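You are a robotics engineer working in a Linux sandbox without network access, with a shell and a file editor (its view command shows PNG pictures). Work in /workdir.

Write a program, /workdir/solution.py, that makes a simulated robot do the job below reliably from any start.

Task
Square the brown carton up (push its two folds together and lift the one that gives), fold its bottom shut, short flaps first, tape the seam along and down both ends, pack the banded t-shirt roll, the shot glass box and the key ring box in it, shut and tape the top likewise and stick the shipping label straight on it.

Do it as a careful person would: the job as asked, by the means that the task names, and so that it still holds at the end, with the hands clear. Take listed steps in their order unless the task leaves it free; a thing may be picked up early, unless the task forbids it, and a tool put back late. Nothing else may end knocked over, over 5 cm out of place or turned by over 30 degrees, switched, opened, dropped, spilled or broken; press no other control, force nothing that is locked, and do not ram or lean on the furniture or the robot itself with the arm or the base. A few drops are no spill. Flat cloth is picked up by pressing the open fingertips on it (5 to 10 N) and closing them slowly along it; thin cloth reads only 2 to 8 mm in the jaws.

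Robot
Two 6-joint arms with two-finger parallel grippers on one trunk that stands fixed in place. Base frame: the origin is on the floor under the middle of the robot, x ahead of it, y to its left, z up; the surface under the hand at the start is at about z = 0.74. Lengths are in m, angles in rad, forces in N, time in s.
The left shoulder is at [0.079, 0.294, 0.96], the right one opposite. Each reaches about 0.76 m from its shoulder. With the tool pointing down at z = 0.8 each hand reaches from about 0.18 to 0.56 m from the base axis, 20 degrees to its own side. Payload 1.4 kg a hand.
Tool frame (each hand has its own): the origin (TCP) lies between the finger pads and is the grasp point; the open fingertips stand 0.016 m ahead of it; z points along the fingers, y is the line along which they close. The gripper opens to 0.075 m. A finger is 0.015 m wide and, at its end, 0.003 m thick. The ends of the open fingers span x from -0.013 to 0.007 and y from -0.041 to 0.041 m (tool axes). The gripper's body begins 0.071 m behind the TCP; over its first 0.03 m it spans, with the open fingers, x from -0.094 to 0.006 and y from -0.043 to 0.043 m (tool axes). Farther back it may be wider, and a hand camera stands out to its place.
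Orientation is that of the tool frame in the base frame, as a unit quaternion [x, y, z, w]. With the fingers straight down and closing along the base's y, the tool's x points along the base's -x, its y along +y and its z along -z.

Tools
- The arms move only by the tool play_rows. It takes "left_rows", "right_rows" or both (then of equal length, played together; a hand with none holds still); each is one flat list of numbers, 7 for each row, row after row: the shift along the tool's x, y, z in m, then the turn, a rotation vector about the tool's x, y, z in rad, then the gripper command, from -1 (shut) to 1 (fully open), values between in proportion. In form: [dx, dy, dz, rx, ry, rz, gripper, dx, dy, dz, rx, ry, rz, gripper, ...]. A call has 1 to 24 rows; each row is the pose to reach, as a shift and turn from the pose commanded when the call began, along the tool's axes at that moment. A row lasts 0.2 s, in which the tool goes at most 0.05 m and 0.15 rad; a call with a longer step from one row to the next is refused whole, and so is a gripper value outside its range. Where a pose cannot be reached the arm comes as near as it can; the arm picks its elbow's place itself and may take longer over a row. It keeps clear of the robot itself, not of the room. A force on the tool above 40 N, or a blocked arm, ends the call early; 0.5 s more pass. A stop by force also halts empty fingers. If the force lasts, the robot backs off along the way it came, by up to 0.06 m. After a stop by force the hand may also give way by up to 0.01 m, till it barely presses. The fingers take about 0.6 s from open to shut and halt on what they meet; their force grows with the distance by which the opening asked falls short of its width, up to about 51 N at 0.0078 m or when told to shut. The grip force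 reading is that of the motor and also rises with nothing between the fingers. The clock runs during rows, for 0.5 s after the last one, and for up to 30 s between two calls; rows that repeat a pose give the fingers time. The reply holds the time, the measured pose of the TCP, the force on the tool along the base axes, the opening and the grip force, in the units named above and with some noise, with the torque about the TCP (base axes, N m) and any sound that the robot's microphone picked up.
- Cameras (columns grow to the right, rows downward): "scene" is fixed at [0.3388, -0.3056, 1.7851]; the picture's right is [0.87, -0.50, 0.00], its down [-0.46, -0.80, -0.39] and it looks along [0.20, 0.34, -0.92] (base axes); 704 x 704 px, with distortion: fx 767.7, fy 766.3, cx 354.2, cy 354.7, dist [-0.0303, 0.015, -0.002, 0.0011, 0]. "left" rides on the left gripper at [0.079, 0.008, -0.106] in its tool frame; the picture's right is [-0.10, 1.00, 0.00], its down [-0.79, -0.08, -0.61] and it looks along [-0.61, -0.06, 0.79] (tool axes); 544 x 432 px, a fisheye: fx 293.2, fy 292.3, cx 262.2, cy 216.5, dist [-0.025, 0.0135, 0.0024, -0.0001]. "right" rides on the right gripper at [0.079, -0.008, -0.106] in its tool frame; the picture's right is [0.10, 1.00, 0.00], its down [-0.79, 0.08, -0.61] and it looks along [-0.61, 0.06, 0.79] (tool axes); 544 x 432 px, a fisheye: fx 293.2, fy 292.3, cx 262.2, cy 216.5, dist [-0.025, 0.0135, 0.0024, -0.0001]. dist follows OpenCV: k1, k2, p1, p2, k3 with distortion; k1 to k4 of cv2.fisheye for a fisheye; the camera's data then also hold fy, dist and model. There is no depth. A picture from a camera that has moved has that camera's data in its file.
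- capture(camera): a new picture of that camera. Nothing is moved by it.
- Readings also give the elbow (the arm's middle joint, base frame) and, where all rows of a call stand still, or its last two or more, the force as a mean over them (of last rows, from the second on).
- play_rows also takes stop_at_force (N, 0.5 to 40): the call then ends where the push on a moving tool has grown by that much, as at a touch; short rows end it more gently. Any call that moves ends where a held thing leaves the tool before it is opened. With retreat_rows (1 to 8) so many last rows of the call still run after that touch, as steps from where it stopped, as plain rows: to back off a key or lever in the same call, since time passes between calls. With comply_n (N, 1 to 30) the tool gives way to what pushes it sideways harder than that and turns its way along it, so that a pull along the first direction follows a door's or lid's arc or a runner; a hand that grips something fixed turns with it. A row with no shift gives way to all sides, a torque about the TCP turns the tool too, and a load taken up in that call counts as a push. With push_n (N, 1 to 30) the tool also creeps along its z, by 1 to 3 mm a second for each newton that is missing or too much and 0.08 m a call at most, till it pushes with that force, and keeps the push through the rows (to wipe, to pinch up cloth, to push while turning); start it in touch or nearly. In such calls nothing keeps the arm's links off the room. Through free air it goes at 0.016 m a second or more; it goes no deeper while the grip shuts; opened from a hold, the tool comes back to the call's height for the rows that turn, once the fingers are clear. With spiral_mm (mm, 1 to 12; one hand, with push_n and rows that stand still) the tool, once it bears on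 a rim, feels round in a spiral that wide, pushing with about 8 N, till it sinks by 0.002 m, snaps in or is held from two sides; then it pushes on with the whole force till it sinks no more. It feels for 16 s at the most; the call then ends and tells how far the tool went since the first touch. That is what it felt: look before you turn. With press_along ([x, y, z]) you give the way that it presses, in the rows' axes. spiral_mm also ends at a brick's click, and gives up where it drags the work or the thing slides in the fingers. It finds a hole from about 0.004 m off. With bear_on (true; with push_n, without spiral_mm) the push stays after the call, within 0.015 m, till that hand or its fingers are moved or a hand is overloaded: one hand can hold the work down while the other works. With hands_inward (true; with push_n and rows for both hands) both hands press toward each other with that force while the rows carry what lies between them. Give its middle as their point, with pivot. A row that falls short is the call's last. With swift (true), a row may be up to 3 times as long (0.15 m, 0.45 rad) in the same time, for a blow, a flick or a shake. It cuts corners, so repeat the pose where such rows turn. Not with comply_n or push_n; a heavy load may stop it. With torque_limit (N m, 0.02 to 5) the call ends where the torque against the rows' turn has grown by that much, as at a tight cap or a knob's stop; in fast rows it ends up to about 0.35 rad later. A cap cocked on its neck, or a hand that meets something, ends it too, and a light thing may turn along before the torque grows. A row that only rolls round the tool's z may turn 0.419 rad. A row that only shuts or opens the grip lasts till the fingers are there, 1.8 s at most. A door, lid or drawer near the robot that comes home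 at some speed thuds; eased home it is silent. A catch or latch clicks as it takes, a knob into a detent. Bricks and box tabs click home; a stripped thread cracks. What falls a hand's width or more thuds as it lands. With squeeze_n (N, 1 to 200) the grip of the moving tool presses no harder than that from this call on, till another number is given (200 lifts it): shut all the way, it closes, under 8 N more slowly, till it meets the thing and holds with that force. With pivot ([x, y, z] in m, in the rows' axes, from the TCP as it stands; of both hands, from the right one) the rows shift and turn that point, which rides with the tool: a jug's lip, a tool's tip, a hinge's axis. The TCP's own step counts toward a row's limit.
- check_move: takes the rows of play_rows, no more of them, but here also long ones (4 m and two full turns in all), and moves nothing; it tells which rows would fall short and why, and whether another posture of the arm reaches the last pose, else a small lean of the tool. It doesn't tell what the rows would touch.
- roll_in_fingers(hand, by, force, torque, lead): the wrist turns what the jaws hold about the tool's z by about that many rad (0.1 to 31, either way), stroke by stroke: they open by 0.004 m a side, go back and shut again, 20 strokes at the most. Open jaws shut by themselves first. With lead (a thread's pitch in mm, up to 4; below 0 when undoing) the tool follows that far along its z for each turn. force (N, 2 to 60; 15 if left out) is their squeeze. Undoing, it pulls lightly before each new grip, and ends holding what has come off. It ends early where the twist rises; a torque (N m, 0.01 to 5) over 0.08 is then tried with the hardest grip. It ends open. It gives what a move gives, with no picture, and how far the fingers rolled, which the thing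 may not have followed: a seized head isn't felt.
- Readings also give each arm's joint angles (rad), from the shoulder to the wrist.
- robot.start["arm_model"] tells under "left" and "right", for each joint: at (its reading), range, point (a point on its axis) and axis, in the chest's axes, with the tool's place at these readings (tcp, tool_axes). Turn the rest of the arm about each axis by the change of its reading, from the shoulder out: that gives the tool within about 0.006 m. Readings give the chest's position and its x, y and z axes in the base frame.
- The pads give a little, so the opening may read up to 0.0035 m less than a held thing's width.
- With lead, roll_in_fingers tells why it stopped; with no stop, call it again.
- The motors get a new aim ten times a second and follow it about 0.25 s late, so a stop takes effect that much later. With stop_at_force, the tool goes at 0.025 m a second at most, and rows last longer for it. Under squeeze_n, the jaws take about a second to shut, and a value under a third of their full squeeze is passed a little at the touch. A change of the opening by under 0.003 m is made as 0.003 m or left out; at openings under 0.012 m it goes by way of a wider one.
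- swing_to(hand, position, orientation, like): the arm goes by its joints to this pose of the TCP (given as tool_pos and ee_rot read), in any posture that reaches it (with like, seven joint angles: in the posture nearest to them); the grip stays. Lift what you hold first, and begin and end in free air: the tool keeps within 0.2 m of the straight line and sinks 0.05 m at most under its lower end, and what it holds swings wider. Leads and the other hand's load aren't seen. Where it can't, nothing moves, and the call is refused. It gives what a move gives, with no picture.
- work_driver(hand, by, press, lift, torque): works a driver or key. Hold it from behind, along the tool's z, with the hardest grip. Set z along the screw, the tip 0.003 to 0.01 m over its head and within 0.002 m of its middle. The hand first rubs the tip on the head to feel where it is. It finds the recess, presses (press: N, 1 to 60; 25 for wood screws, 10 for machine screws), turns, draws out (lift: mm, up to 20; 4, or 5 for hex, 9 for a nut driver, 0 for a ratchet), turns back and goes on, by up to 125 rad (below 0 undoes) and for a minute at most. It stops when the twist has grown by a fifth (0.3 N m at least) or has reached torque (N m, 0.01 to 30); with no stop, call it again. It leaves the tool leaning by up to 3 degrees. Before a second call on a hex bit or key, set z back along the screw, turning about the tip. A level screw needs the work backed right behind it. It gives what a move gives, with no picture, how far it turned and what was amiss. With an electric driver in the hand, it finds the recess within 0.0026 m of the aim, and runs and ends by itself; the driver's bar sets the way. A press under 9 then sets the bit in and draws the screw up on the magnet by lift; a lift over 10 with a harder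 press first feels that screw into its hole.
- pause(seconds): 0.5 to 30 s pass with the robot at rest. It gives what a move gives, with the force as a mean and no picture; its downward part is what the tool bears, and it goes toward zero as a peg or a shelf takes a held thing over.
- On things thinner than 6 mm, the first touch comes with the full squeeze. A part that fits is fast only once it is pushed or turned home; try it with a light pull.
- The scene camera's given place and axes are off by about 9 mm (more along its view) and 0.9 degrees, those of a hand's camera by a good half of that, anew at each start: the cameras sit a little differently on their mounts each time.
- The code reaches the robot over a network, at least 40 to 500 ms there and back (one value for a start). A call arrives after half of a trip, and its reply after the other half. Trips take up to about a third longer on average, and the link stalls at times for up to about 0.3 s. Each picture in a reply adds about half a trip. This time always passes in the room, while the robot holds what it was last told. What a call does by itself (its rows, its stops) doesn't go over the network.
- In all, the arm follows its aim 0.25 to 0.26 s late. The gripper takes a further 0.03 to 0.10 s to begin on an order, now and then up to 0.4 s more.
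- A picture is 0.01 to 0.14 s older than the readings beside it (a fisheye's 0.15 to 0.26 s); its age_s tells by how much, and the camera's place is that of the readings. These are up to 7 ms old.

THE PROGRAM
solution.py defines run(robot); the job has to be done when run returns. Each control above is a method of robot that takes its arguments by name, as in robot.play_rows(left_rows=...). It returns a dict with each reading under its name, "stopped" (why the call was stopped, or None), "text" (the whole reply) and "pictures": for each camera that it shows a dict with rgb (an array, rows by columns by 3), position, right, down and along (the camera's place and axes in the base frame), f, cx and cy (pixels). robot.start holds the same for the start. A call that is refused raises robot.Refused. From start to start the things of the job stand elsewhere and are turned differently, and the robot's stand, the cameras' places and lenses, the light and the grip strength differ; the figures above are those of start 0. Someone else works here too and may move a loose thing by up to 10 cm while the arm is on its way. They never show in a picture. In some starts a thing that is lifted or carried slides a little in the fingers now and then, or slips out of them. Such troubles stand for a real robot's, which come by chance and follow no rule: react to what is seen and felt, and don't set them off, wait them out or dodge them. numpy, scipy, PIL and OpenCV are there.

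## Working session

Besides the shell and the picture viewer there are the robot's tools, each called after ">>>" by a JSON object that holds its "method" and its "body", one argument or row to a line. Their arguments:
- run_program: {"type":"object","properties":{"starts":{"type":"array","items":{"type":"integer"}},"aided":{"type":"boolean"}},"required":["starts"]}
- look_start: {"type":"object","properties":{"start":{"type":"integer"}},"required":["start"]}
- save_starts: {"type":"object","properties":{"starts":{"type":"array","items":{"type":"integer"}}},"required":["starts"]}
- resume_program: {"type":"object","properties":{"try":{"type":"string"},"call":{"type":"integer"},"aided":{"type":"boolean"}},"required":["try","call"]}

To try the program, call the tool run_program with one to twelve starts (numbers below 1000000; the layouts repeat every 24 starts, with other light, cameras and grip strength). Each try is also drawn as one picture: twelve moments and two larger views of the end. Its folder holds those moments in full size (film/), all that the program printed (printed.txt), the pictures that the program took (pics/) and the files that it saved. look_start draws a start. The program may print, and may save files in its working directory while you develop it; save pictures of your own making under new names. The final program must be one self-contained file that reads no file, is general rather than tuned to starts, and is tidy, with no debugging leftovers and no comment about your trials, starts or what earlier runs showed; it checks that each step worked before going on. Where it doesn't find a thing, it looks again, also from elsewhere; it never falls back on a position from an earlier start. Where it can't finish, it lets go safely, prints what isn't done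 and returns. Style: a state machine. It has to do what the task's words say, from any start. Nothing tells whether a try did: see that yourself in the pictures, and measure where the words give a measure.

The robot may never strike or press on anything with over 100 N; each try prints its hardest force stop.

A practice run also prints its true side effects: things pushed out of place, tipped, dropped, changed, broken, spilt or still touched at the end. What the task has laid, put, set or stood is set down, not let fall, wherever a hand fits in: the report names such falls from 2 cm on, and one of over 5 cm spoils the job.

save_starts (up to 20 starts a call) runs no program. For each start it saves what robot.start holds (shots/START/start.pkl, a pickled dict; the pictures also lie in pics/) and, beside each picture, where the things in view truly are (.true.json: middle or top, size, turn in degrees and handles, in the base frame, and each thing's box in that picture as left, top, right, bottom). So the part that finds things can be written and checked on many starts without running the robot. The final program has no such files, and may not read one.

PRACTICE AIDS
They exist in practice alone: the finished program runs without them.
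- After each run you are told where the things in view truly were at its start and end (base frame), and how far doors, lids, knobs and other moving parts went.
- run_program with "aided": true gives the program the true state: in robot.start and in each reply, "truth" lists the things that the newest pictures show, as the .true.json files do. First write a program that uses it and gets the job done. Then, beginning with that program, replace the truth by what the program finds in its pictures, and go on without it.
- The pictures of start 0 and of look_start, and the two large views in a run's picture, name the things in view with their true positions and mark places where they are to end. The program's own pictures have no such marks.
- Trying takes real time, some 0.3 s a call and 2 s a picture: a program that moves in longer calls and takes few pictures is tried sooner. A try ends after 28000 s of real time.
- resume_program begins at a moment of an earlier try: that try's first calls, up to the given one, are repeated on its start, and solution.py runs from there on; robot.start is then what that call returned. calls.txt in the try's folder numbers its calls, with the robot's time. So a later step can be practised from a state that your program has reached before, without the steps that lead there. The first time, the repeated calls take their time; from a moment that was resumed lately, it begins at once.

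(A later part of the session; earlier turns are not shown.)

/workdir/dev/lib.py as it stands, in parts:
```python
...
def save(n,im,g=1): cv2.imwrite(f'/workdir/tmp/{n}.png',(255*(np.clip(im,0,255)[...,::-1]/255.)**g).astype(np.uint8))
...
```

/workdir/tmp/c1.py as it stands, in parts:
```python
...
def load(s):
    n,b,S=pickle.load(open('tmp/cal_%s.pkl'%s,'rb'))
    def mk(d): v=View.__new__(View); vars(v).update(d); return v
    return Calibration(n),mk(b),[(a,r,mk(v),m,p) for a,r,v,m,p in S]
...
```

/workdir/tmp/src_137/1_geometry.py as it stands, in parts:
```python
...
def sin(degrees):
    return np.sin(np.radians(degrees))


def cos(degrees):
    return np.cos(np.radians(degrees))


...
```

View /workdir/tmp/a.png

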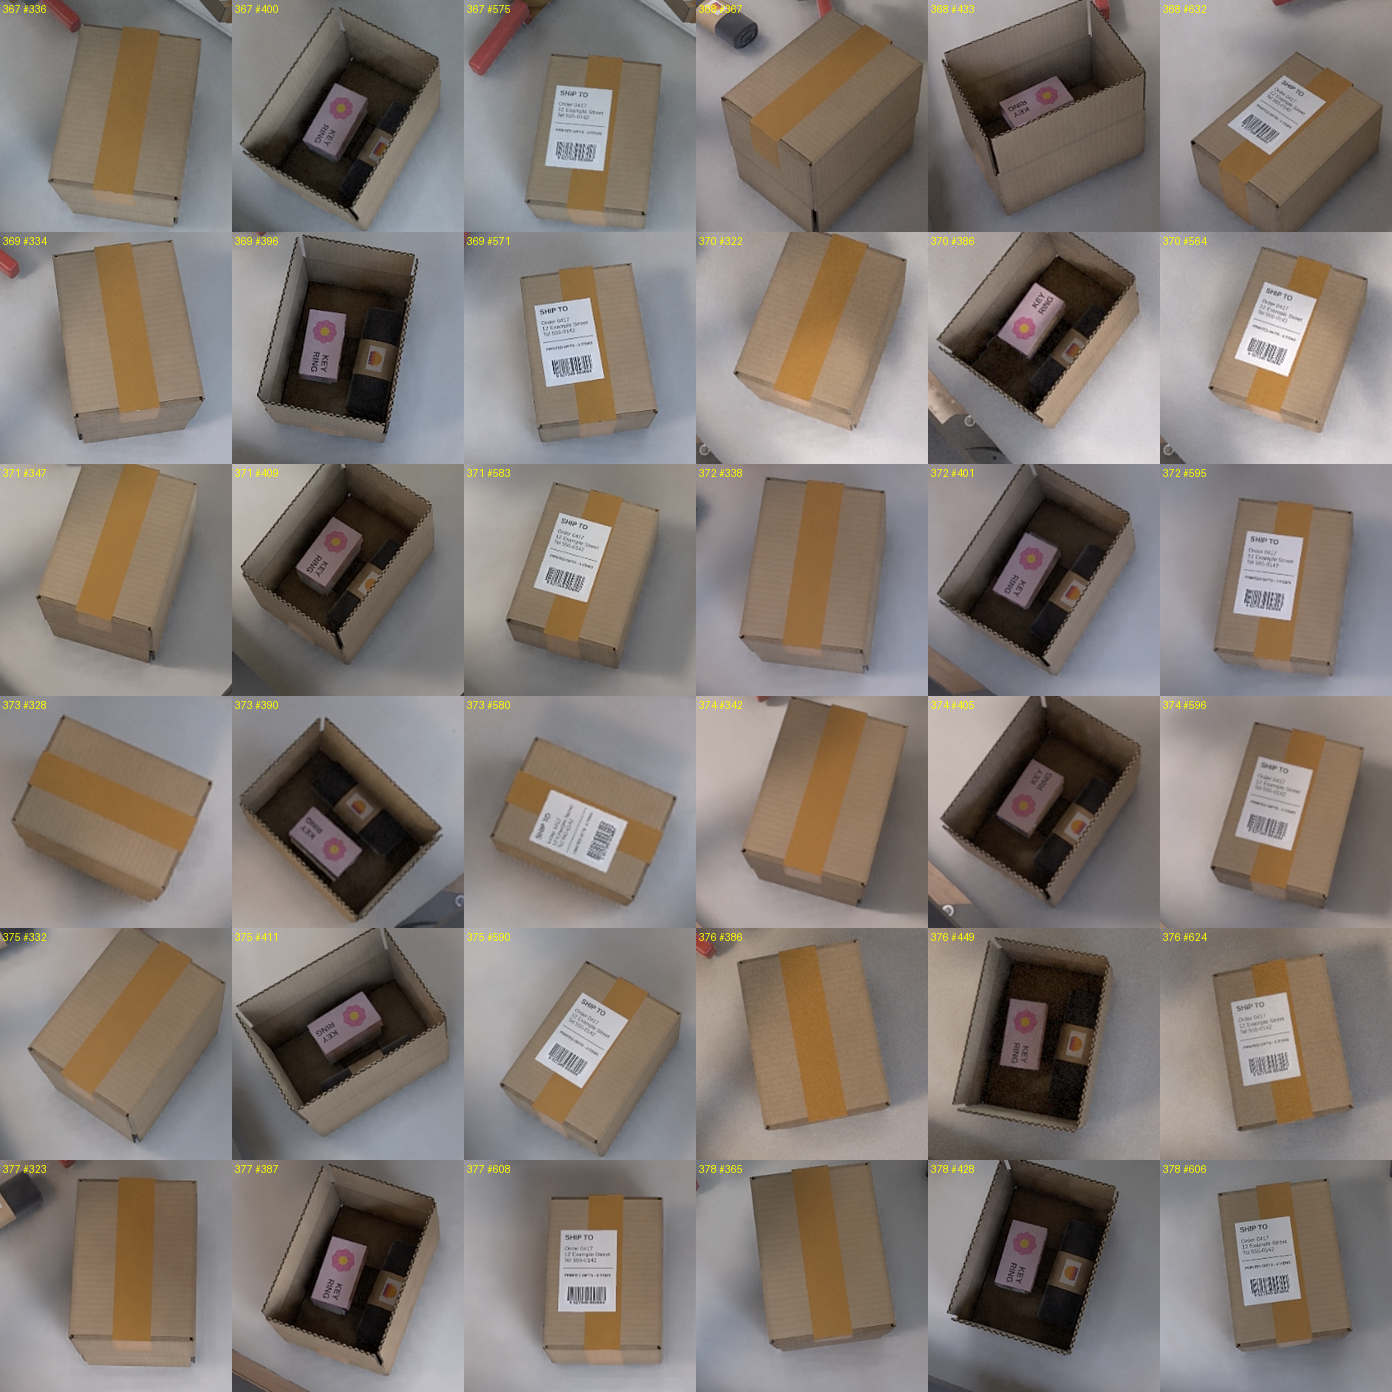

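```bash
cd /workdir && cat > dev/farend <<'E'
#!/usr/bin/env python3
"""dev/farend run starts...: hand pictures after the top stroke that see the far end wall."""
import sys, glob, json, os, numpy as np
run, S = sys.argv[1], sys.argv[2:]
for s in S:
    for f in sorted(glob.glob(f'runs/{run}_start{s}/pics/*.png')):
        c = json.load(open(f[:-4] + '.json'))
        n = int(os.path.basename(f)[:3])
        if n < 320: continue
        for name, p, a in (('tape', np.array([0.425 + .089, 0.008 + .045, 0.81]), 26.5), ('pack', np.array([0.45, 0.028, 0.76]), 2)):
            nrm = np.array([np.cos(np.radians(a)), np.sin(np.radians(a)), 0])
            d = p - c['position']; u = d / np.linalg.norm(d)
            if -u @ nrm > 0.05 and u @ c['along'] > 0.6:
                print(s, os.path.basename(f), name, round(-u @ nrm, 2), round(u @ c['along'], 2))
E
chmod +x dev/farend; dev/farend 137 367 368 369 370 371 372 373 374 375 376 377 378; cat src/8_job.py | grep -v "^\s*note(\|^\s*check(" | sed -n 420,900p
```

```text
367 485_left.png tape 0.52 0.86
367 485_left.png pack 0.29 0.9
368 326_left.png tape 0.49 0.83
368 326_left.png pack 0.25 0.89
368 528_left.png tape 0.49 0.84
368 528_left.png pack 0.25 0.9
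369 482_left.png tape 0.54 0.84
369 482_left.png pack 0.3 0.9
370 471_left.png tape 0.63 0.85
370 471_left.png pack 0.4 0.89
371 494_left.png tape 0.55 0.82
371 494_left.png pack 0.32 0.88
372 486_left.png tape 0.67 0.85
372 486_left.png pack 0.44 0.89
373 474_left.png tape 0.54 0.86
373 474_left.png pack 0.31 0.9
374 490_left.png tape 0.56 0.83
374 490_left.png pack 0.33 0.89
375 496_left.png tape 0.56 0.84
375 496_left.png pack 0.33 0.89
376 345_left.png tape 0.55 0.84
376 345_left.png pack 0.32 0.89
376 535_left.png tape 0.56 0.84
376 535_left.png pack 0.32 0.89
377 472_left.png tape 0.62 0.85
377 472_left.png pack 0.4 0.89
377 515_left.png tape 0.62 0.86
377 515_left.png pack 0.39 0.89
378 324_left.png tape 0.44 0.82
378 324_left.png pack 0.2 0.88
378 514_left.png tape 0.45 0.82
378 514_left.png pack 0.22 0.88
        self.travel(left, pin_pose(C, -0.139, 0.025, 33), 0.0, 0.015)
        self.travel(right, spade(risen, 0.177), SPADE_JAWS, 0.015)
        pin = pin_pose(C, -0.111, 0, 33)
        left.move([pin_pose(C, -0.135, 0.013, 33), raised(pin, 0.013), pin, pin], [ORIGIN] * 3 + [-15 * UP], step=0.005, hold=1)
        right.move(spade(risen), step=0.01)
        right.move([spade(a) for a in np.linspace(risen, 140, 30)], hold=4)
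        right.move([spade(a) for a in range(135, 54, -10)] + [spade(45, 0.16)])
        self.unpin()
        self.carton = lying(*apply(C, [0, HALF_LONG, 0])[:2], yaw_of(C) + 90, 4.0)
        if abs(self.find_carton().shear) > 15:
            raise Trouble("the carton has not stayed square")
        return "stand_up"

    def stand_up(self):
        """Takes the tube by its upper bottom flap and stands it up, bottom upward."""
        right, carton = self.right, self.carton
        goal = carton.at(level(*LATCH_SPOT[:2], TABLE + 0.125, LATCH_SPOT[2]))

        def way(along, lean, flip, askew):
            poses = []
            for t, lift in ((0, 0), (0, 0.06), (0.25, 0.075), (0.5, 0.075), (0.75, 0.06), (1, 0.03), (1, 0)):
                flap = carton.at(raised(blend(carton.frame, goal.frame, t), lift)).flap(3, 0)
                poses.append(pinch_pose(flap, along, lean, flip, 0.054, askew + t * (5 - askew)))
            return [backed(poses[0], 0.055), *poses, backed(poses[-1], 0.05)]

        options = itertools.product(np.arange(-0.025, 0.051, 0.0125), range(20, 51, 5), (1, -1), (10, 14, 18, 22))
        best = choose(right, way, options, self.room(CARTON), hand_balls(0.02),
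                      lambda along, lean, flip, askew: 2 * abs(along) + 0.002 * lean + 0.012 * askew)
        before, grip, *lifted, down, after = way(*best)
        self.rest(self.left)
        self.travel(right, before, 0.06, 0.015)
        right.move(grip, step=0.015)
        if right.grip(0) < 0.0012:
            raise Trouble("the flap is not in the jaws")
        right.move(lifted, step=0.025, turn=5)
        right.move(down, step=0.01, hold=1)
        right.grip(0.04)
        right.move(after)
        self.carton = goal
        if not self.find_carton().standing:
            raise Trouble("the carton does not stand")
        self.steps_done = 1
        return "fetch_gun"

    def draw_in_gun(self, grips):
        """Presses on the gun's hub and slides it to the nearest spot where the hand can take it by one of the grips."""
        left, place, room = self.left, self.places[GUN], self.room(GUN)
        spots = grid(np.arange(0.3, 0.66, 0.015), np.arange(0.1, 0.46, 0.015), [yaw_of(place)])
        goal = self.free_spot(GUN, spots, place, left, [grips], room)

        def poses(lean):
            outward = heading(left.bearing(apply(place, ROLL_TOP)))
            return [tip(apply(T, ROLL_TOP), axes_zx(outward * sin(lean) - UP * cos(lean), -outward)) for T in (place, goal)]

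        start, end = poses(*choose(left, poses, grid(range(0, 61, 10)), room, hand_balls(0), lambda lean: 0.004 * lean))
        self.travel(left, raised(start, 0.04), 0.0)
        left.move([start, start], [ORIGIN, -10 * UP], step=0.01, hold=1)
        left.move([start, end], 5 * unit((end - start)[:3, 3]) - 10 * UP, step=0.012, hold=1)
        left.move([left.at, raised(left.at, 0.04)], ORIGIN, step=0.02)
        self.places[GUN] = goal

    def move_gun(self, goal):
        """Carries the gun to a place, with a change of grip on the way if no one grip suits both ends."""
        options = [(lean, 0) for lean in range(0, 61, 5)] + [(0, 180), (-15, 180), (-15, 0), (15, 180)]
        left, room, grips = self.left, self.room(GUN), [carry_grip(*option) for option in options]
        awkwardness = [0.0004 * abs(lean) + 0.06 * (flip > 0 or lean < 0) for lean, flip in options]

        def eases(place):
            poses = [[T, backed(T, 0.065), raised(T, 0.06)] for T in place @ grips]
            return np.minimum(ease(left, poses, room, hand_balls(0.03)), 0.35) - awkwardness

        for _ in range(6):
            place, stop = self.find(GUN), goal
            if near(place, goal, 0.02, 8):
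                return
            here, there = eases(place), eases(goal)
            if here.max() < -0.02:
                self.draw_in_gun(grips)
                continue
            if np.minimum(here, there).max() < min(0.2, here.max() - 0.05, there.max() - 0.05):
                spots = grid(np.arange(0.42, 0.6, 0.015), np.arange(0.2, 0.37, 0.015), np.arange(0, 71, 10))
                stop = self.free_spot(GUN, spots, blend(place, goal, 0.5), left, [[grips[np.argmax(end)]] for end in (here, there)], room)
            self.pick_up(GUN, left, lambda T: grips[np.argmax(np.minimum(eases(T), eases(stop)))])
            self.set_down(left, stop)
        raise Trouble("the tape gun does not get to its place")

    def fetch_gun(self):
        """Lays the tape gun where the left hand can take it the way that taping needs."""
        self.move_gun(self.gun_stand)
        return "close"

    def close(self):
        """Looks how far the flaps at the upper end are folded."""
        short = min(self.find_carton().flaps[k] for k in SHORT_FLAPS)
        return "fold_short" if short < 40 else "latch" if short < 75 else "shut_long"

    def open_long(self):
        """After a setback: bends the long flaps back out if they lean into the short flaps' way."""
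        flaps = self.find_carton().flaps
        for k in LONG_FLAPS:
            if flaps[k] > 4 and min(flaps[i] for i in SHORT_FLAPS) < 75:
                angle = -20 - 0.4 * flaps[k]
                self.fold(max(self.arms, key=lambda arm: len(self.pinches(arm, k, LATCH_SPOT, angle))), k, LATCH_SPOT, angle)
        return "close"

    def at_spot(self, spot, distance=0.016, angle=4.5):
        return near(self.carton.frame, level(spot[0], spot[1], self.carton.frame[2, 3], spot[2]), distance, angle)

    def slid_to(self, spot):
        return self.carton if self.at_spot(spot) else self.carton.at(level(spot[0], spot[1], self.carton.frame[2, 3], spot[2]))

    def pinches(self, arm, k, spot, angle=None):
        """The pinches (along, lean, flip) on a flap that a hand can reach: now, with the carton at a spot, and bent to the angle.
        A long flap that is to be bent inward is taken by its end."""
        if k in LONG_FLAPS and (angle or 0) > 0:
            options = grid([-0.093], range(54, 71, 4), [1])
        else:
            options = grid(np.linspace(-1, 1, 5) * (0.08 if k in LONG_FLAPS else 0.03), range(-50, 51, 10), (1, -1))
        there = self.slid_to(spot)
        poses = np.array([[pinch_pose(flap, *option) for flap in (self.carton.flap(k), there.flap(k), there.flap(k, angle))] for option in options])
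        return options[(arm.reach(np.hstack([poses[:, :2], poses[:, :2] @ pose(-0.045 * UP)])).min(1) > 0.08) & (arm.reach(poses[:, 2]) > 0.02)]

    def fold(self, arm, k, spot, angle=None):
        """Pinches a flap, slides the carton by it to a spot, and breaks its crease by bending it to the angle.
        If that flap is out of reach, the carton is first fetched by another."""
        if not len(self.pinches(arm, k, spot, angle)) and not self.at_spot(LATCH_SPOT):
            others = [(len(self.pinches(hand, i, LATCH_SPOT)), hand, i) for hand in self.arms for i in range(4) if self.carton.flaps[i] < 50]
            count, hand, i = max(others, key=lambda other: other[0], default=(0, arm, k))
            if count:
                self.fold(hand, i, LATCH_SPOT)
        here, there, options = self.carton, self.slid_to(spot), self.pinches(arm, k, spot, angle)
        if not len(options):
            raise Trouble(f"the {arm.name} hand cannot reach the flap")
        now = here.flaps[k]
        last = now if angle is None else angle

        def poses(*option):
            first, *later = (pinch_pose(flap, *option) for flap in (here.flap(k), there.flap(k), there.flap(k, last)))
            return [backed(first, 0.045), first, *later]

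        room = Room(self.room(CARTON).boxes + there.boxes(k), self.clutter)
        grip = choose(arm, lambda *o: poses(*o)[2:], options, room, hand_balls(0.004), lambda along, lean, flip: 0.001 * abs(lean) + 0.5 * abs(along))
        self.rest(arm.other)
        self.travel(arm, poses(*grip)[0], 0.05, 0.015)
        arm.move(poses(*grip)[1], step=0.02)
        if arm.grip(0) < 0.0012:
            raise Trouble("the flap is not in the jaws")
        if there is not here:
            way = [raised(pinch_pose(here.at(blend(here.frame, there.frame, t)).flap(k), *grip), 0.004) for t in (0.25, 0.5, 0.75, 1)]
            arm.move(way, step=0.02, turn=4.5)
            arm.settle(way[-1])
            self.carton = there
        if angle is not None:
            arm.move([pinch_pose(there.flap(k, a), *grip) for a in np.linspace(now, angle, 9)[1:]], hold=2)
            blocked = not arm.pinching
            last = now if blocked else max(now, angle / 2) if angle > 0 else angle / 4
            arm.move([pinch_pose(there.flap(k, a), *grip) for a in np.linspace(angle, last, 4)[1:]])
            if blocked:
                raise Trouble("the flap does not give")
        arm.grip(0.04)
        arm.move(backed(pinch_pose(there.flap(k, last), *grip), 0.05))
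        self.carton = there.folded(k, last)
        self.find_carton()

    def fold_short(self):
        """Breaks the creases of the short flaps and sweeps both in past square, so that they stay half shut."""
        for k in SHORT_FLAPS:
            if self.carton.flaps[k] < 15:
                self.fold(self.left, k, LATCH_SPOT, 50)
        if not self.at_spot(LATCH_SPOT):
            self.fold(self.right, 3, LATCH_SPOT)
        carton = self.carton

        def fingers(arm, angles):
            s, k = arm.side, 0 if arm is self.left else 2
            axes = [rot(X, -7.5 - 2.5 * s) @ axes_zx([-s * sin(22 - 0.07 * a), 0, -cos(22 - 0.07 * a)], Y) for a in angles]
            return [tip(on_flap(carton, k, a, 0.025 * s), carton.frame[:3, :3] @ R) for a, R in zip(angles, axes)]

        for arm in self.arms:
            self.travel(arm, fingers(arm, [5])[0], 0.0, 0.012)
        self.rig.go({arm: fingers(arm, range(10, 106, 5)) for arm in self.arms}, hold=2)
        self.rig.go({arm: [*fingers(arm, range(95, 34, -10)), raised(*fingers(arm, [35]), 0.04)] for arm in self.arms})
        self.carton = carton.folded(0, 53).folded(2, 53)
        if min(self.find_carton().flaps[k] for k in SHORT_FLAPS) < 40:
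            raise Trouble("a short flap has sprung back")
        return "latch"

    def latch(self):
        """Holds both short flaps down with the left fingers while the first long flap is folded over their edges."""
        left, right, carton, F = self.left, self.right, self.carton, self.carton.frame

        def skid(x, y, height, pitch):
            """The fingertips on one short flap; at the flattest pitch the hand's body bears on the other."""
            return F @ tip([x, y, 0.047 + height], axes_zx([-cos(pitch), 0, -sin(pitch)], UP), FINGERTIP - 0.013 * X)

        def end_pinch(lean):
            """The pinch on the long flap's near end: the flatter it is, the better the hand clears the other long flap."""
            bends = [pinch_pose(carton.flap(1, angle), 0.085, -lean, -1) for angle in np.linspace(carton.flaps[1], 72, 12)]
            return [raised(backed(bends[0], 0.01), 0.035), *bends, backed(bends[-1], 0.045)]

        def finger(angle):
            return tip(on_flap(carton, 1, angle, -0.04), F[:3, :3] @ axes_zx([-0.5, -0.6, -1], Y))

        lean = max((lean for lean in range(66, 77) if right.reach(end_pinch(lean)).min() > 0.08), default=66)
        before, grip, *bent, after = end_pinch(lean)
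        self.rest(right)
        self.travel(left, skid(-0.074, -0.008, 0.062, 59), 0.0, 0.012)
        left.load = Load(point=np.array([-0.05, 0, -0.025]))
        way = ((-0.073, -0.008, 0.042, 59), (-0.06, -0.008, 0.027, 59), (-0.058, -0.012, 0.015, 53), (-0.058, -0.028, 0.008, 47), (-0.058, -0.028, -0.008, 47))
        left.move([skid(*place) for place in way], [-force * UP for force in (0, 2, 3, 4, 5)], step=0.008)
        if left.miss > 0.025:
            raise Trouble("the fingers do not get down on the short flaps")
        self.carton = carton.folded(0, 90).folded(2, 90)
        self.travel(right, before, 0.05, 0.012)
        right.move(grip, step=0.02)
        if right.grip(0) < 0.0012:
            raise Trouble("the flap is not in the jaws")
        right.move(bent, hold=2)
        if not right.pinching:
            right.move(bent[::-2] + [grip])
            raise Trouble("the flap does not give")
        self.carton = self.carton.folded(1, 70)
        left.move(raised(left.goal, 0.083), ORIGIN, step=0.02)
        left.load = Load()
        self.travel(left, raised(finger(70), 0.025), 0.0, 0.012)
        left.move([finger(72)] * 2, [ORIGIN, flap_push(carton, 1, 72, 5)], step=0.008)
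        right.grip(0.016)
        right.move(after, step=0.02)
        left.move([finger(80), finger(90)], [flap_push(carton, 1, 80, 6), -7 * UP], step=0.008, hold=2)
        left.move([*(finger(a) for a in (80, 60, 40, 25)), raised(finger(25), 0.03)], ORIGIN)
        self.carton = self.carton.folded(1, 40).folded(0, 86).folded(2, 86)
        if min(self.find_carton().flaps[k] for k in SHORT_FLAPS) < 75:
            raise Trouble("a short flap has not stayed under the long one")
        return "shut_long"

    def shut_long(self):
        """Folds both long flaps down and holds them with the right fingers astride the seam."""
        self.find(GUN)
        stuck_down = min(self.find_carton().flaps) > 80
        if not stuck_down and not self.at_spot(TAPE_SPOT):
            self.fold(self.right, 3, TAPE_SPOT)
        if self.carton.flaps[3] < (30 if self.to_pack else 22):
            self.fold(self.right, 3, TAPE_SPOT, 77 if self.to_pack else 65)
        left, right, carton, F = self.left, self.right, self.carton, self.carton.frame

        def finger(angle):
            return tip(on_flap(carton, 1, angle, 0.055, 0.06), F[:3, :3] @ axes_zx([0.4, -0.9, -1], Y))

        def fork(angle):
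            return hold_pose(F, apply(inv(F), on_flap(carton, 3, angle, 0.067, 0.056)) + heading(145) * HOLD_JAWS / 2, 55, 42)

        self.rest(right)
        self.travel(left, moved(finger(carton.flaps[1] - 15), 0.01 * F[:3, 1]), 0.0, 0.015)
        self.travel(right, raised(fork(carton.flaps[3] - 10), 0.04), HOLD_JAWS, 0.015)
        right.move(fork(carton.flaps[3] - 10), step=0.02)
        steps = (((38, 0), (30, 0)), ((50, 2), (40, 1.5)), ((60, 3), (46, 2.5)), ((75, 4.5), (46, 2.5)), ((90, 7), (46, 2.5)),
                 ((90, 7), (60, 3.5)), ((90, 7), (75, 4.5)), ((90, 7), (90, 7)))[-1 if stuck_down else 0:]
        self.rig.go({left: [finger(a) for (a, _), _ in steps], right: [fork(a) for _, (a, _) in steps]}, step=0.006,
                    push={left: [flap_push(carton, 1, *step) for step, _ in steps], right: [flap_push(carton, 3, *step) for _, step in steps]})
        self.rig.go({}, push={left: ORIGIN, right: -14 * UP})
        left.move(raised(finger(85), 0.05))
        self.carton = replace(carton, shear=0.0, flaps=(90.0,) * 4)
        S = raised(self.find_carton([left], find_held_shut).frame, HALF_HIGH)
        _, beside, above = apply(inv(S) @ right.at, FINGERTIP + grid([0.007], [-HOLD_JAWS / 2, HOLD_JAWS / 2], [0])).T
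        if above.max() > 0.008 or min(beside.max(), -beside.min()) < 0.006:
            raise Trouble("the fingers do not hold both long flaps down")
        return "tape"

    def tape(self):
        """Lays one strip up the near end, along the seam and down the far end, while the right hand holds the carton."""
        left, right, S = self.left, self.right, raised(self.carton.frame, HALF_HIGH)
        self.pick_up(GUN, left, lambda place: TAPE_GRIP, [left])
        stroke, hold = Stroke(left, self.eyes, S), hold_pose(S, [-0.055, -0.005, 0], 45, 55)
        self.travel(left, stroke.pose(*Stroke.WAY_IN[0]))
        try:
            stroke.up_near_end()
            right.move([right.goal, raised(right.goal, 0.03)], ORIGIN, step=0.02)
            self.travel(right, hold_pose(S, [-0.07, -0.10, 0.03], 55, 45), margin=0.012)
            stroke.along_seam()
            self.travel(right, raised(hold, 0.025), margin=0.012)
            right.move([hold, hold], [ORIGIN, -14 * UP], step=0.008)
            stroke.down_far_end()
        except Trouble:
            stroke.withdraw()
            raise
        right.move([right.goal, raised(right.goal, 0.04)], ORIGIN, step=0.02)
        return "stow_gun"

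    def stow_gun(self):
        """Lays the gun down again, or picks it up from where it has fallen."""
        if self.left.held:
            self.set_down(self.left, self.gun_stand)
        else:
            self.move_gun(self.gun_stand)
        return "check_tape"

    def check_tape(self):
        carton = self.find_carton()
        if min(carton.flaps) < 80 or seam_taped(self.view, carton) < 0.85:
            raise Trouble("the tape does not cover the seam")
        self.steps_done += 1
        return "turn_over" if self.to_pack else "return_gun"

    def turn_over(self):
        """Lifts the carton between two fingertips, low on its long walls, so that its own weight swings it upright."""
        if max(self.find_carton(finder=find_half_shut).flaps) < 45:
            return "pack"
        F = self.carton.frame
        first = (*apply(F, [0.014 + 0.005 * self.setbacks[self.task], 0, -0.038]), yaw_of(F))

        def fingers(arm, stop, out=0.0):
            axes = rot(UP, -0.35 * stop[3] * (arm is self.right)) @ axes_zx([0.23, -0.82 * arm.side, -0.52], -X)
            return level(*stop) @ tip([0, arm.side * (HALF_WIDE + out), 0], axes, FINGERTIP + 0.007 * X)

        def carry(stops, **pace):
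            self.rig.go({arm: [fingers(arm, stop) for stop in stops] for arm in self.arms}, **pace,
                        push={arm: [0.5 * UP - 12 * arm.side * heading(stop[3] + 90) for stop in stops] for arm in self.arms})

        for arm in self.arms:
            self.travel(arm, fingers(arm, first, 0.03), 0.0)
        self.rig.go({arm: fingers(arm, first) for arm in self.arms}, step=0.01)
        carry([first], hold=2)
        carry(SWING_WAY[:3], step=0.005, hold=10)
        carry(SWING_WAY[3:], step=0.008)
        self.rig.go({}, push=dict.fromkeys(self.arms, ORIGIN))
        self.rig.go({arm: fingers(arm, SWING_WAY[-1], 0.03) for arm in self.arms}, step=0.015)
        self.carton = self.carton.reversed().at(level(*PACK_SPOT[:2], TABLE + HALF_HIGH, PACK_SPOT[2]))
        if max(self.find_carton(finder=find_half_shut).flaps) > 45:
            raise Trouble("the carton has not come over")
        return "pack"

    def in_carton(self, name):
        """Whether a good left the hand between the carton's walls, and is not seen anywhere else."""
        def within(T):
            return T is None or (np.abs(apply(inv(self.carton.frame), T[:3, 3])[:2]) < [HALF_LONG + 0.015, HALF_WIDE + 0.015]).all()

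        return within(self.places[name]) and within(find_thing(self.view, name))

    def pack(self):
        """Lays the roll along the right wall and stacks the two boxes along the left one."""
        if not self.to_pack:
            self.steps_done = 3
            return "close"
        name = self.to_pack[0]
        good = GOODS[name]
        arm = getattr(self, good.hand)
        self.find_carton()
        if self.in_carton(name):
            del self.places[self.to_pack.pop(0)]
            return "pack"
        if not self.at_spot(PACK_SPOT, 0.025, 14):
            self.fold(self.right, 3, PACK_SPOT)
        if self.packing_ease(name, self.room(name)) < 0.04:
            self.put_aside(name, self.room(name))
        inside = level(*self.carton.frame[:2, 3], TABLE + 2 * BOARD, yaw_of(self.carton.frame))

        def grip_for(place):
            return max(packing_grips(good), key=lambda grip: arm.reach([place @ grip, raised(place @ grip, 0.07)]).min())

        self.rest(arm.other)
        self.pick_up(name, arm, grip_for)
        low = sum(other.size[2] for n, other in GOODS.items() if n not in self.to_pack and other.hand == good.hand) + good.grip_height + 0.003
        stops = ((0, 0, 0.225, -10, 15), (-0.02, 0.5, 0.13, 5, good.lean), (-0.02, 0.7, 0.09, 9, good.lean),
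                 (-0.007, 0.85, 0.06, 8, good.lean), (-0.01, 1, 0, 7, good.lean))

        def way_in(steeper):
            return [inside @ pose([x, -arm.side * share * good.side, max(z, low)], rot(X, -arm.side * lean) @ rot(Y, pitch - steeper * (z > 0)) @ DOWN)
                    for x, share, z, pitch, lean in stops]

        way = way_in(*choose(arm, way_in, grid((0, 4, 8)), self.room(CARTON), hand_balls(0), lambda steeper: 0.02 * steeper))
        self.travel(arm, way[0], margin=0.015)
        try:
            arm.move(way[1:4], step=0.015)
            arm.move(way[4], step=0.01, hold=1)
            if arm.at[2, 3] - way[4][2, 3] > 0.02:
                raise Trouble(f"the {name} does not get down into the carton")
            arm.load = Load()
            arm.grip(arm.opening + 0.012)
            arm.held, self.places[name] = None, inside
        finally:
            arm.move([T for T in way[3:0:-1] if T[2, 3] > arm.at[2, 3]] + way[:1], step=0.02)
        return "pack"

    def return_gun(self):
        self.move_gun(self.gun_home)
        self.steps_done = 5
        return "label"

    def label(self):
        """Peels the label off by its free end, lays it on the carton far end first, and holds it while the fingers slide out."""
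        left, right, S = self.left, self.right, label_spot(self.find_carton())
        if label_error(self.view, S) is not None:
            return "wipe"
        L, goal = self.find(LABEL), S @ pose(-0.002 * X)

        def nip_place(slope):
            chord = LABEL_LENGTH / 2 - LABEL_NIP[0] - 0.002 * slope / 40
            return np.array([LABEL_LENGTH / 2 - chord * cos(slope), 0, chord * sin(slope)])

        def lay(slope, askew, flip, jaws=0.0):
            return nip_pose(goal, nip_place(slope), 24, askew, flip, jaws)

        def way_in(*option):
            return [backed(nip_pose(L, LABEL_NIP, *option), back) for back in (0.04, 0)]

        holds = [hold for hold in itertools.product(range(-30, 41, 10), (1, -1))
                 if right.reach([lay(40, *hold), moved(lay(4, *hold), -0.04 * goal[:3, 0])]).min() > 0.12]
        pitch, *hold = choose(right, way_in, [(pitch, *hold) for pitch in range(20, 56, 5) for hold in holds], self.room(LABEL), hand_balls(0.04),
                              lambda pitch, askew, _: 0.006 * abs(pitch - 25) + 0.004 * abs(askew))
        (before, nip), flip = way_in(pitch, *hold), hold[1]
        self.swing_out(left, apply(goal, grid([-0.06, 0, 0.06], [-0.04, 0, 0.04], [0.03, 0.08])), 20)
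        self.travel(right, before, 0.04, 0.015)
        right.move(nip, step=0.01, hold=1)
        right.settle(nip)
        right.grip(0.016)
        right.move(raised(right.goal, 0.012 * sin(pitch)))
        right.grip(0)
        right.move([moved(nip, L[:3, :3] @ shift) for shift in ([-0.003, 0, 0.025], [-0.01, 0, 0.06], [-0.03, 0, 0.12])], step=0.012)
        right.load = Load(np.array([[0, -flip * 0.005, 0.05, 0.035], [0, -flip * 0.02, 0.09, 0.035]]))
        self.travel(right, raised(lay(40, *hold), 0.025), margin=0.015)
        right.load, view = Load(), self.eyes.scene()
        error = label_error(view, goal @ pose(nip_place(40) + 0.025 * UP - LABEL_NIP), (22, 30, 38))
        if error is None and find_thing(view, LABEL, L) is not None:
            raise Trouble("the label has stayed on its feeder")
        if error is not None and (abs(yaw_of(error)) > 2.5 or abs(error[1, 3]) > 0.005):
            goal = goal @ inv(level(0, error[1, 3], 0, yaw_of(error)))
        right.move(raised(lay(40, *hold), 0.015), step=0.015)
        right.move([raised(lay(40, *hold), -0.003)] + [lay(slope, *hold) for slope in (30, 20, 12, 4)], step=0.007)
        self.travel(left, wiper_pose(S, 0.015, 0, 0.03), 0.04, 0.015)
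        left.move(wiper_pose(S, 0.015, 0), -6 * UP, step=0.01, hold=2)
        right.jaws = 0.012
        right.move(lay(4, *hold, 0.012), hold=3)
        out = moved(lay(4, *hold, 0.012), -0.04 * goal[:3, 0])
        right.move([out, raised(out, 0.03)], step=0.008)
        self.rest(right, 20)
        left.move(raised(left.goal, 0.012), ORIGIN, step=0.02)
        return "wipe"

    def wipe(self):
        """Wipes the label down from its middle outward."""
        left, S = self.left, label_spot(self.carton)
        self.rest(self.right, 20)
        self.travel(left, wiper_pose(S, 0, 0, 0.012), 0.04, 0.015)
        for y in (0, -0.024, 0.024):
            left.move(wiper_pose(S, 0, y, 0.012), step=0.02)
            left.move([wiper_pose(S, s, y) for s in (0, 0.032, -0.032)], -6 * UP, step=0.01)
            left.move(raised(left.goal, 0.012), ORIGIN, step=0.02)
        self.rest(left, 20)
        return "inspect"

    def inspect(self):
        """Looks whether the label lies straight on the shut carton, with both hands clear."""
        S = label_spot(self.find_carton())
        error = self.search(LABEL, lambda view: label_error(view, S), apply(S, PRINT_LOOK.points[::50] * [1, 1, 0]))
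        if abs(yaw_of(error)) > 5:
            print(f"The label is {abs(yaw_of(error)):.0f} degrees askew.")
        for arm in self.arms:
            self.rest(arm, 20)
        self.steps_done = 6
        return None


def run(robot):
    Job(robot).run()
```

```bash
cd /workdir && python3 - <<'E'
from PIL import Image
W=Image.new('RGB',(2*544,2*432))
for i,f in enumerate(['137_start370/pics/471_left.png','137_start372/pics/486_left.png','137_start377/pics/472_left.png','137_start377/pics/515_left.png']):
    W.paste(Image.open('runs/'+f).convert('RGB').point(lambda x:int(255*(x/255)**.7)),((i%2)*544,(i//2)*432))
W.save('tmp/a.png')
E
cat runs/137_start372/pics/486_left.json; echo; tail -3 runs/137_start372/calls.txt; tail -3 runs/137_start377/calls.txt; sed -n 1,60p src/2_arms.py | head -5; grep -n "swing_to" src/*.py
```

```text
{"position": [0.6229, 0.3621, 0.9369], "right": [0.8765, -0.4812, -0.0111], "down": [-0.3741, -0.6957, 0.6132], "along": [-0.3027, -0.5334, -0.7899], "f": 293.2, "cx": 262.2, "cy": 216.5, "fy": 292.3, "dist": [-0.025, 0.0135, 0.0024, -0.0001], "model": "fisheye", "age_s": 0.237}
554 1376.5 s play_rows
555 1376.9 s capture
556 1377.5 s capture
567 1265.8 s play_rows
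568 1266.1 s capture
569 1266.6 s capture
# -------------------------------------------------------------------------------------------------------------- arms

UPPER_ARM, FOREARM, FOREARM_BEND, WRIST = 0.264, np.hypot(0.245, 0.06), np.arctan2(0.06, 0.245), 0.074
WRIST_IN_TOOL = np.array([-0.044, 0.0, -0.1663])
FINGERTIP, CAMERA_IN_TOOL = np.array([0.0, 0.0, 0.016]), np.array([0.079, 0.0, -0.106])
src/2_arms.py:232:            self.rig.last = self.rig.robot.swing_to(hand=self.name, position=self.sent[:3, 3].tolist(), like=list(self.rig.last[self.name + "_joint angles"]),
```

View /workdir/tmp/a.png

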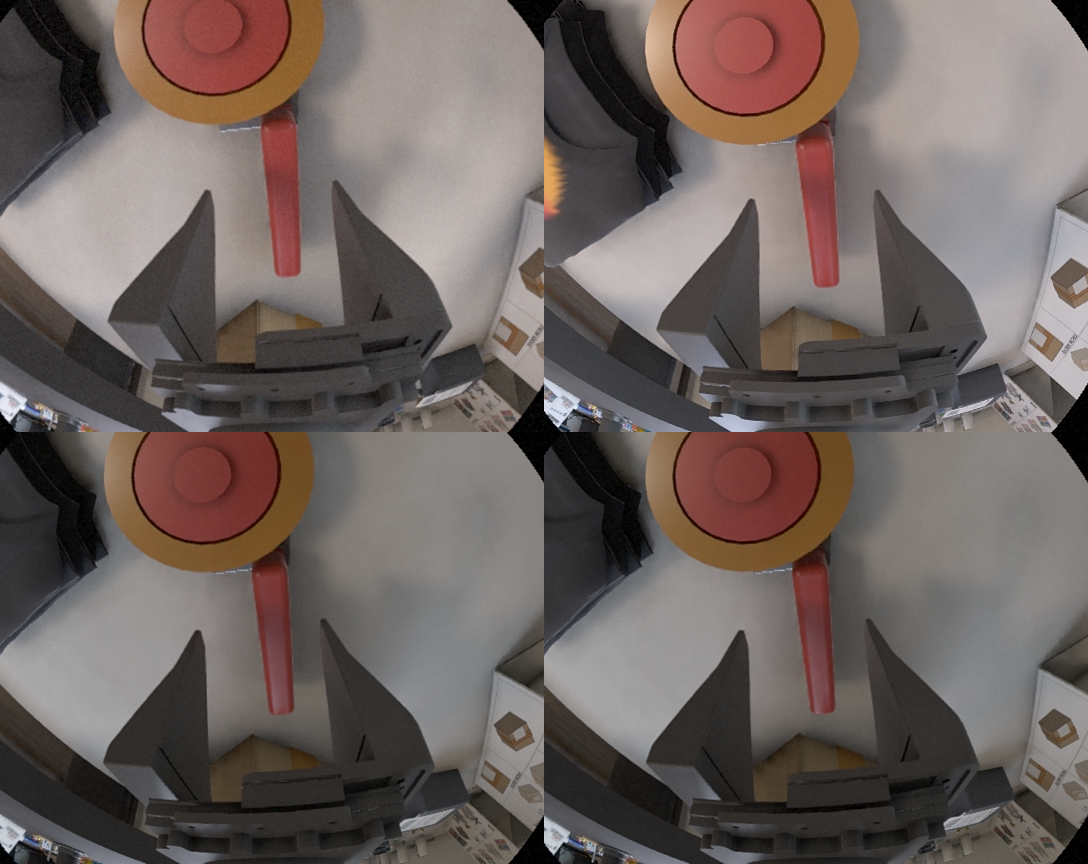

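```bash
cd /workdir && cat src/7_bench.py | grep -v "^\s*note(\|^\s*check(" | sed -n 1,330p
```

```text
# ------------------------------------------------------------------------------------------------ looking and handling

Held = namedtuple("Held", "name grip home")
WHOLE_TABLE = grid(np.linspace(0.22, 0.72, 11), np.linspace(-0.42, 0.52, 19), [TABLE + 0.02])
LOOKOUTS = grid((0.32, 0.46, 0.6), (-0.36, -0.18, 0, 0.18, 0.36), [TABLE + 0.02])


def aside_pose(arm, azimuth):
    """A hand drawn in near its shoulder, swung outward by the azimuth."""
    axes = rot(UP, arm.side * azimuth)
    return pose(arm.base + axes @ [0.24, 0, 0.04], axes @ axes_zx([0.3, 0, -1], -X))


def carried(name, grip):
    """The load of a thing that is held by the given grip."""
    back = inv(grip)
    if name == GUN:
        balls = np.column_stack([apply(back, GUN_BALLS[:, :3]), GUN_BALLS[:, 3]])
        return Load(balls, GUN_WEIGHT, apply(back, GUN_MIDDLE), apply(back, ROLLER))
    length, width, height = GOODS[name].size
    centres = apply(back, grid([(width - length) / 2, 0, (length - width) / 2], [0], [height / 2]))
    return Load(np.column_stack([centres, [0.03] * 3]), 1.0, centres[1])


def dragged(place, grip):
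    """Where a good gets to when it is drawn toward a hand that is tilted across it."""
    return place @ pose(-0.11 * grip[1, 2] * Y)


def jaws_for(name):
    return 0.06 if name == GUN else GOODS[name].size[1] + 0.02


class Bench:
    """What is known of the things on the table, and the ways to find them, take them and put them down."""

    def __init__(self, robot):
        self.rig = Rig(robot)
        self.eyes = Eyes(self.rig)
        self.arms = self.left, self.right = self.rig.arms
        self.carton, self.places, self.clutter, self.view = None, {}, np.zeros(MAP_SHAPE), None

    def room(self, *skip):
        skip += tuple(arm.held.name for arm in self.arms if arm.held)
        boxes = [b for name, T in self.places.items() if name not in skip for b in thing_boxes(name, T)]
        return Room(boxes + (self.carton.boxes() if self.carton and CARTON not in skip else []), self.clutter)

    def travel(self, arm, goal, width=None, margin=0.02):
        arm.travel(goal, self.room(), width, margin)

    def rest(self, arm, azimuth=0):
        if not near(arm.goal, aside_pose(arm, azimuth), 0.02, 8):
            self.travel(arm, aside_pose(arm, azimuth), margin=0.015)

    def swing_out(self, arm, points=WHOLE_TABLE, liked=55, allowed=0.0):
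        """Rests an arm where it hides the least of the points from the scene camera."""
        def cost(azimuth):
            return max(self.eyes.hidden(points, arm, aside_pose(arm, azimuth)), allowed) + 0.0002 * abs(azimuth - liked)

        self.rest(arm, min((a for a in (-15, 0, 20, 40, 55, 70, 85, 100, 115) if a > liked - 20), key=cost))

    def clear_view(self, points, arms, allowed=0.03):
        for arm in arms:
            if self.eyes.hidden(points, arm) > allowed:
                self.swing_out(arm, points, 0, allowed)

    def peer(self, arm, target):
        """A picture of a place from a hand's camera."""
        def eye(turn, pitch, distance):
            way = heading(arm.bearing(target) + turn)
            along = way * cos(pitch) - UP * sin(pitch)
            return [tip(target - distance * along, axes_zx(along, -way - UP) @ rot(Y, 18), CAMERA_IN_TOOL)]

        options = itertools.product((0, -25, 25), (40, 55, 70, 85, 100), (0.25, 0.3, 0.35))
        best = choose(arm, eye, options, replace(self.room(), other_arm=arm.other.shape()), hand_balls(WIDE_OPEN),
                      lambda turn, pitch, distance: 0.002 * (abs(turn) + abs(pitch - 80)))
        self.travel(arm, eye(*best)[0], WIDE_OPEN)
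        return self.eyes.hand(arm)

    def views(self, points, arms):
        """Views of some points: from above, then with the arms swung right out, then from the hands' cameras."""
        if self.eyes.last.outside(points).mean() < 0.5:
            self.clear_view(points, arms)
            yield self.eyes.scene()
            for arm in arms:
                self.swing_out(arm, points)
            yield self.eyes.scene()
        middle = points.mean(0)
        lookouts = LOOKOUTS[np.argsort(np.linalg.norm(LOOKOUTS - middle, axis=1))]
        for arm in sorted(arms, key=lambda arm: -arm.side * middle[1]):
            for spot in (middle, *lookouts[arm.side * lookouts[:, 1] >= 0]):
                with suppress(Trouble):
                    yield self.peer(arm, spot)
            self.rest(arm, 20)

    def search(self, what, finder, points, arms=None):
        for view in self.views(points, self.arms if arms is None else arms):
            found = finder(view)
            if found is not None:
                self.view = view
                return found
        raise Trouble(f"the {what} is not to be seen")

    def find(self, name, arms=None):
        """Finds a loose thing afresh, near where it was last seen."""
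        was = self.places[name]
        points = np.vstack([box_points(b, 3) for b in thing_boxes(name, was)])
        self.places[name] = self.search(name, lambda view: find_thing(view, name, was), points, arms)
        return self.places[name]

    def find_carton(self, arms=None, finder=None):
        guess = self.carton
        points = np.vstack([box_points(b, 3) for b in guess.boxes()])
        self.carton = self.search(CARTON, lambda view: (finder or find_carton)(view, guess), points, arms)
        return self.carton

    def approach(self, name, arm, pose_for, width, arms=None):
        """Brings a hand to the pose that `pose_for` gives for a thing's place, and makes sure that the thing is still there."""
        for _ in range(3):
            place = self.places[name]
            self.travel(arm, pose_for(place), width, 0.015)
            if still_there(self.eyes.hand(arm), name, place) or still_there(self.eyes.scene(), name, place):
                return place
            if near(self.find(name, arms), place, 0.005, 4):
                self.travel(arm, pose_for(place), width, 0.015)
                return place
        raise Trouble(f"the {name} does not stay in its place")

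    def take_hold(self, name, arm, grip_for, arms=None):
        """Shuts a hand on a thing on the table, by the grip that `grip_for` gives for its place."""
        width, squeeze = (HANDLE_WIDTH, 200) if name == GUN else (GOODS[name].size[1], GOODS[name].squeeze)
        place = self.approach(name, arm, lambda T: backed(T @ grip_for(T), 0.065), jaws_for(name), arms)
        grip = grip_for(place)
        arm.move(place @ grip, step=0.02)
        if arm.at[2, 3] - arm.goal[2, 3] > 0.012 or abs(arm.grip(0, squeeze) - width) > 0.006 + 0.02 * abs(grip[2, 1]):
            raise Trouble(f"the {name} is not in the jaws")
        return Held(name, grip, place)

    def pick_up(self, name, arm, grip_for, arms=None):
        arm.held = self.take_hold(name, arm, grip_for, arms)
        arm.load, width = carried(name, arm.held.grip), arm.opening
        arm.move(raised(arm.goal, 0.06), step=0.02)
        if arm.opening < width - 0.008:
            raise Trouble(f"the {name} has slipped out")

    def drag(self, name, arm, grip):
        """Draws a good over the table with tilted jaws, which could not lift it."""
        T = dragged(self.take_hold(name, arm, lambda place: grip).home, grip) @ grip
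        arm.move(T, step=0.01, hold=1)
        arm.grip(jaws_for(name))
        arm.move(backed(T, 0.065))
        self.places[name] = T @ inv(grip)
        self.find(name)

    def set_down(self, arm, place):
        name, T = arm.held.name, place @ arm.held.grip
        self.travel(arm, raised(T, 0.05))
        arm.move(raised(T, 0.003), step=0.015)
        arm.load = Load()
        arm.move(raised(T, -0.002), hold=1)
        arm.grip(jaws_for(name))
        arm.held, self.places[name] = None, place
        arm.move(backed(T, 0.065))

    def draw_clear(self, arm):
        """After a setback: lets go of a flap, and draws the hand off whatever it touches."""
        if arm.held and arm.opening < 0.01:
            name, grip, home = arm.held
            self.places[name], arm.held = level(*(arm.at @ inv(grip))[:2, 3], home[2, 3], yaw_of(home)), None
        arm.move(arm.at, ORIGIN)
        if arm.held:
            ways = [moved(arm.at, [0, arm.side * aside, 0.03]) for aside in (0.02, 0)]
        else:
            arm.load = Load()
            arm.grip(max(arm.opening, 0.035 if arm.pinching else 0.02))
            ways = [raised(backed(arm.at, back), up) for back, up in ((0.045, 0.015), (0.02, 0.035), (0, 0.04), (0.04, 0))]
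        ways = [T for T in ways if arm.reach(T) > 0.03]
        if ways:
            arm.move(ways[0], step=0.015)

    def let_go(self):
        """Draws both hands clear and sets down what they hold. Tells whether they are free then."""
        for _ in range(4):
            for arm in self.arms:
                with suppress(Trouble):
                    self.draw_clear(arm)
            for arm in self.arms:
                if arm.held:
                    with suppress(Trouble):
                        self.rest(arm.other)
                    with suppress(Trouble):
                        self.set_down(arm, arm.held.home)
            if not (self.left.held or self.right.held):
                return True
        return False

    def free_spot(self, name, spots, liked, arm, grips, room):
        """The place for a thing, of the spots (x, y, yaw), that is clear and near the liked one, and where the hand can
        take it by each kind of grip; `grips` lists for each kind the grips that would do."""
        outline = np.vstack([box_points(b, 4) for b in thing_boxes(name, pose())])
        places = np.array([level(x, y, liked[2, 3], yaw) for x, y, yaw in spots])
        points = outline @ np.swapaxes(places[:, :3, :3], 1, 2) + places[:, None, :3, 3]
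        clear = np.minimum(room.distances(points).min((1, 2)), points[..., 0].min(1) - TABLE_EDGE + 0.015)
        cost = 12 * np.maximum(0.025 - clear, 0) + 0.06 * self.eyes.last.outside(points).any(1)
        cost += np.linalg.norm(spots[:, :2] - liked[:2, 3], axis=1) + 0.0005 * np.abs(wrapped(spots[:, 2] - yaw_of(liked)))
        best = np.argsort(cost)[:1500]
        best = best[clear[best] > 0.003]
        if not len(best):
            raise Trouble(f"there is no room for the {name}")
        tool = hand_balls(jaws_for(name))
        eases = np.min([np.max([ease(arm, places[best, None] @ [grip, raised(grip, 0.06), backed(grip, 0.065)], room, tool)
                                for grip in kind], 0) for kind in grips], 0)
        k = np.argmin(cost[best] + 3 * np.maximum(0.2 - eases, 0))
        return places[best[k]]
```

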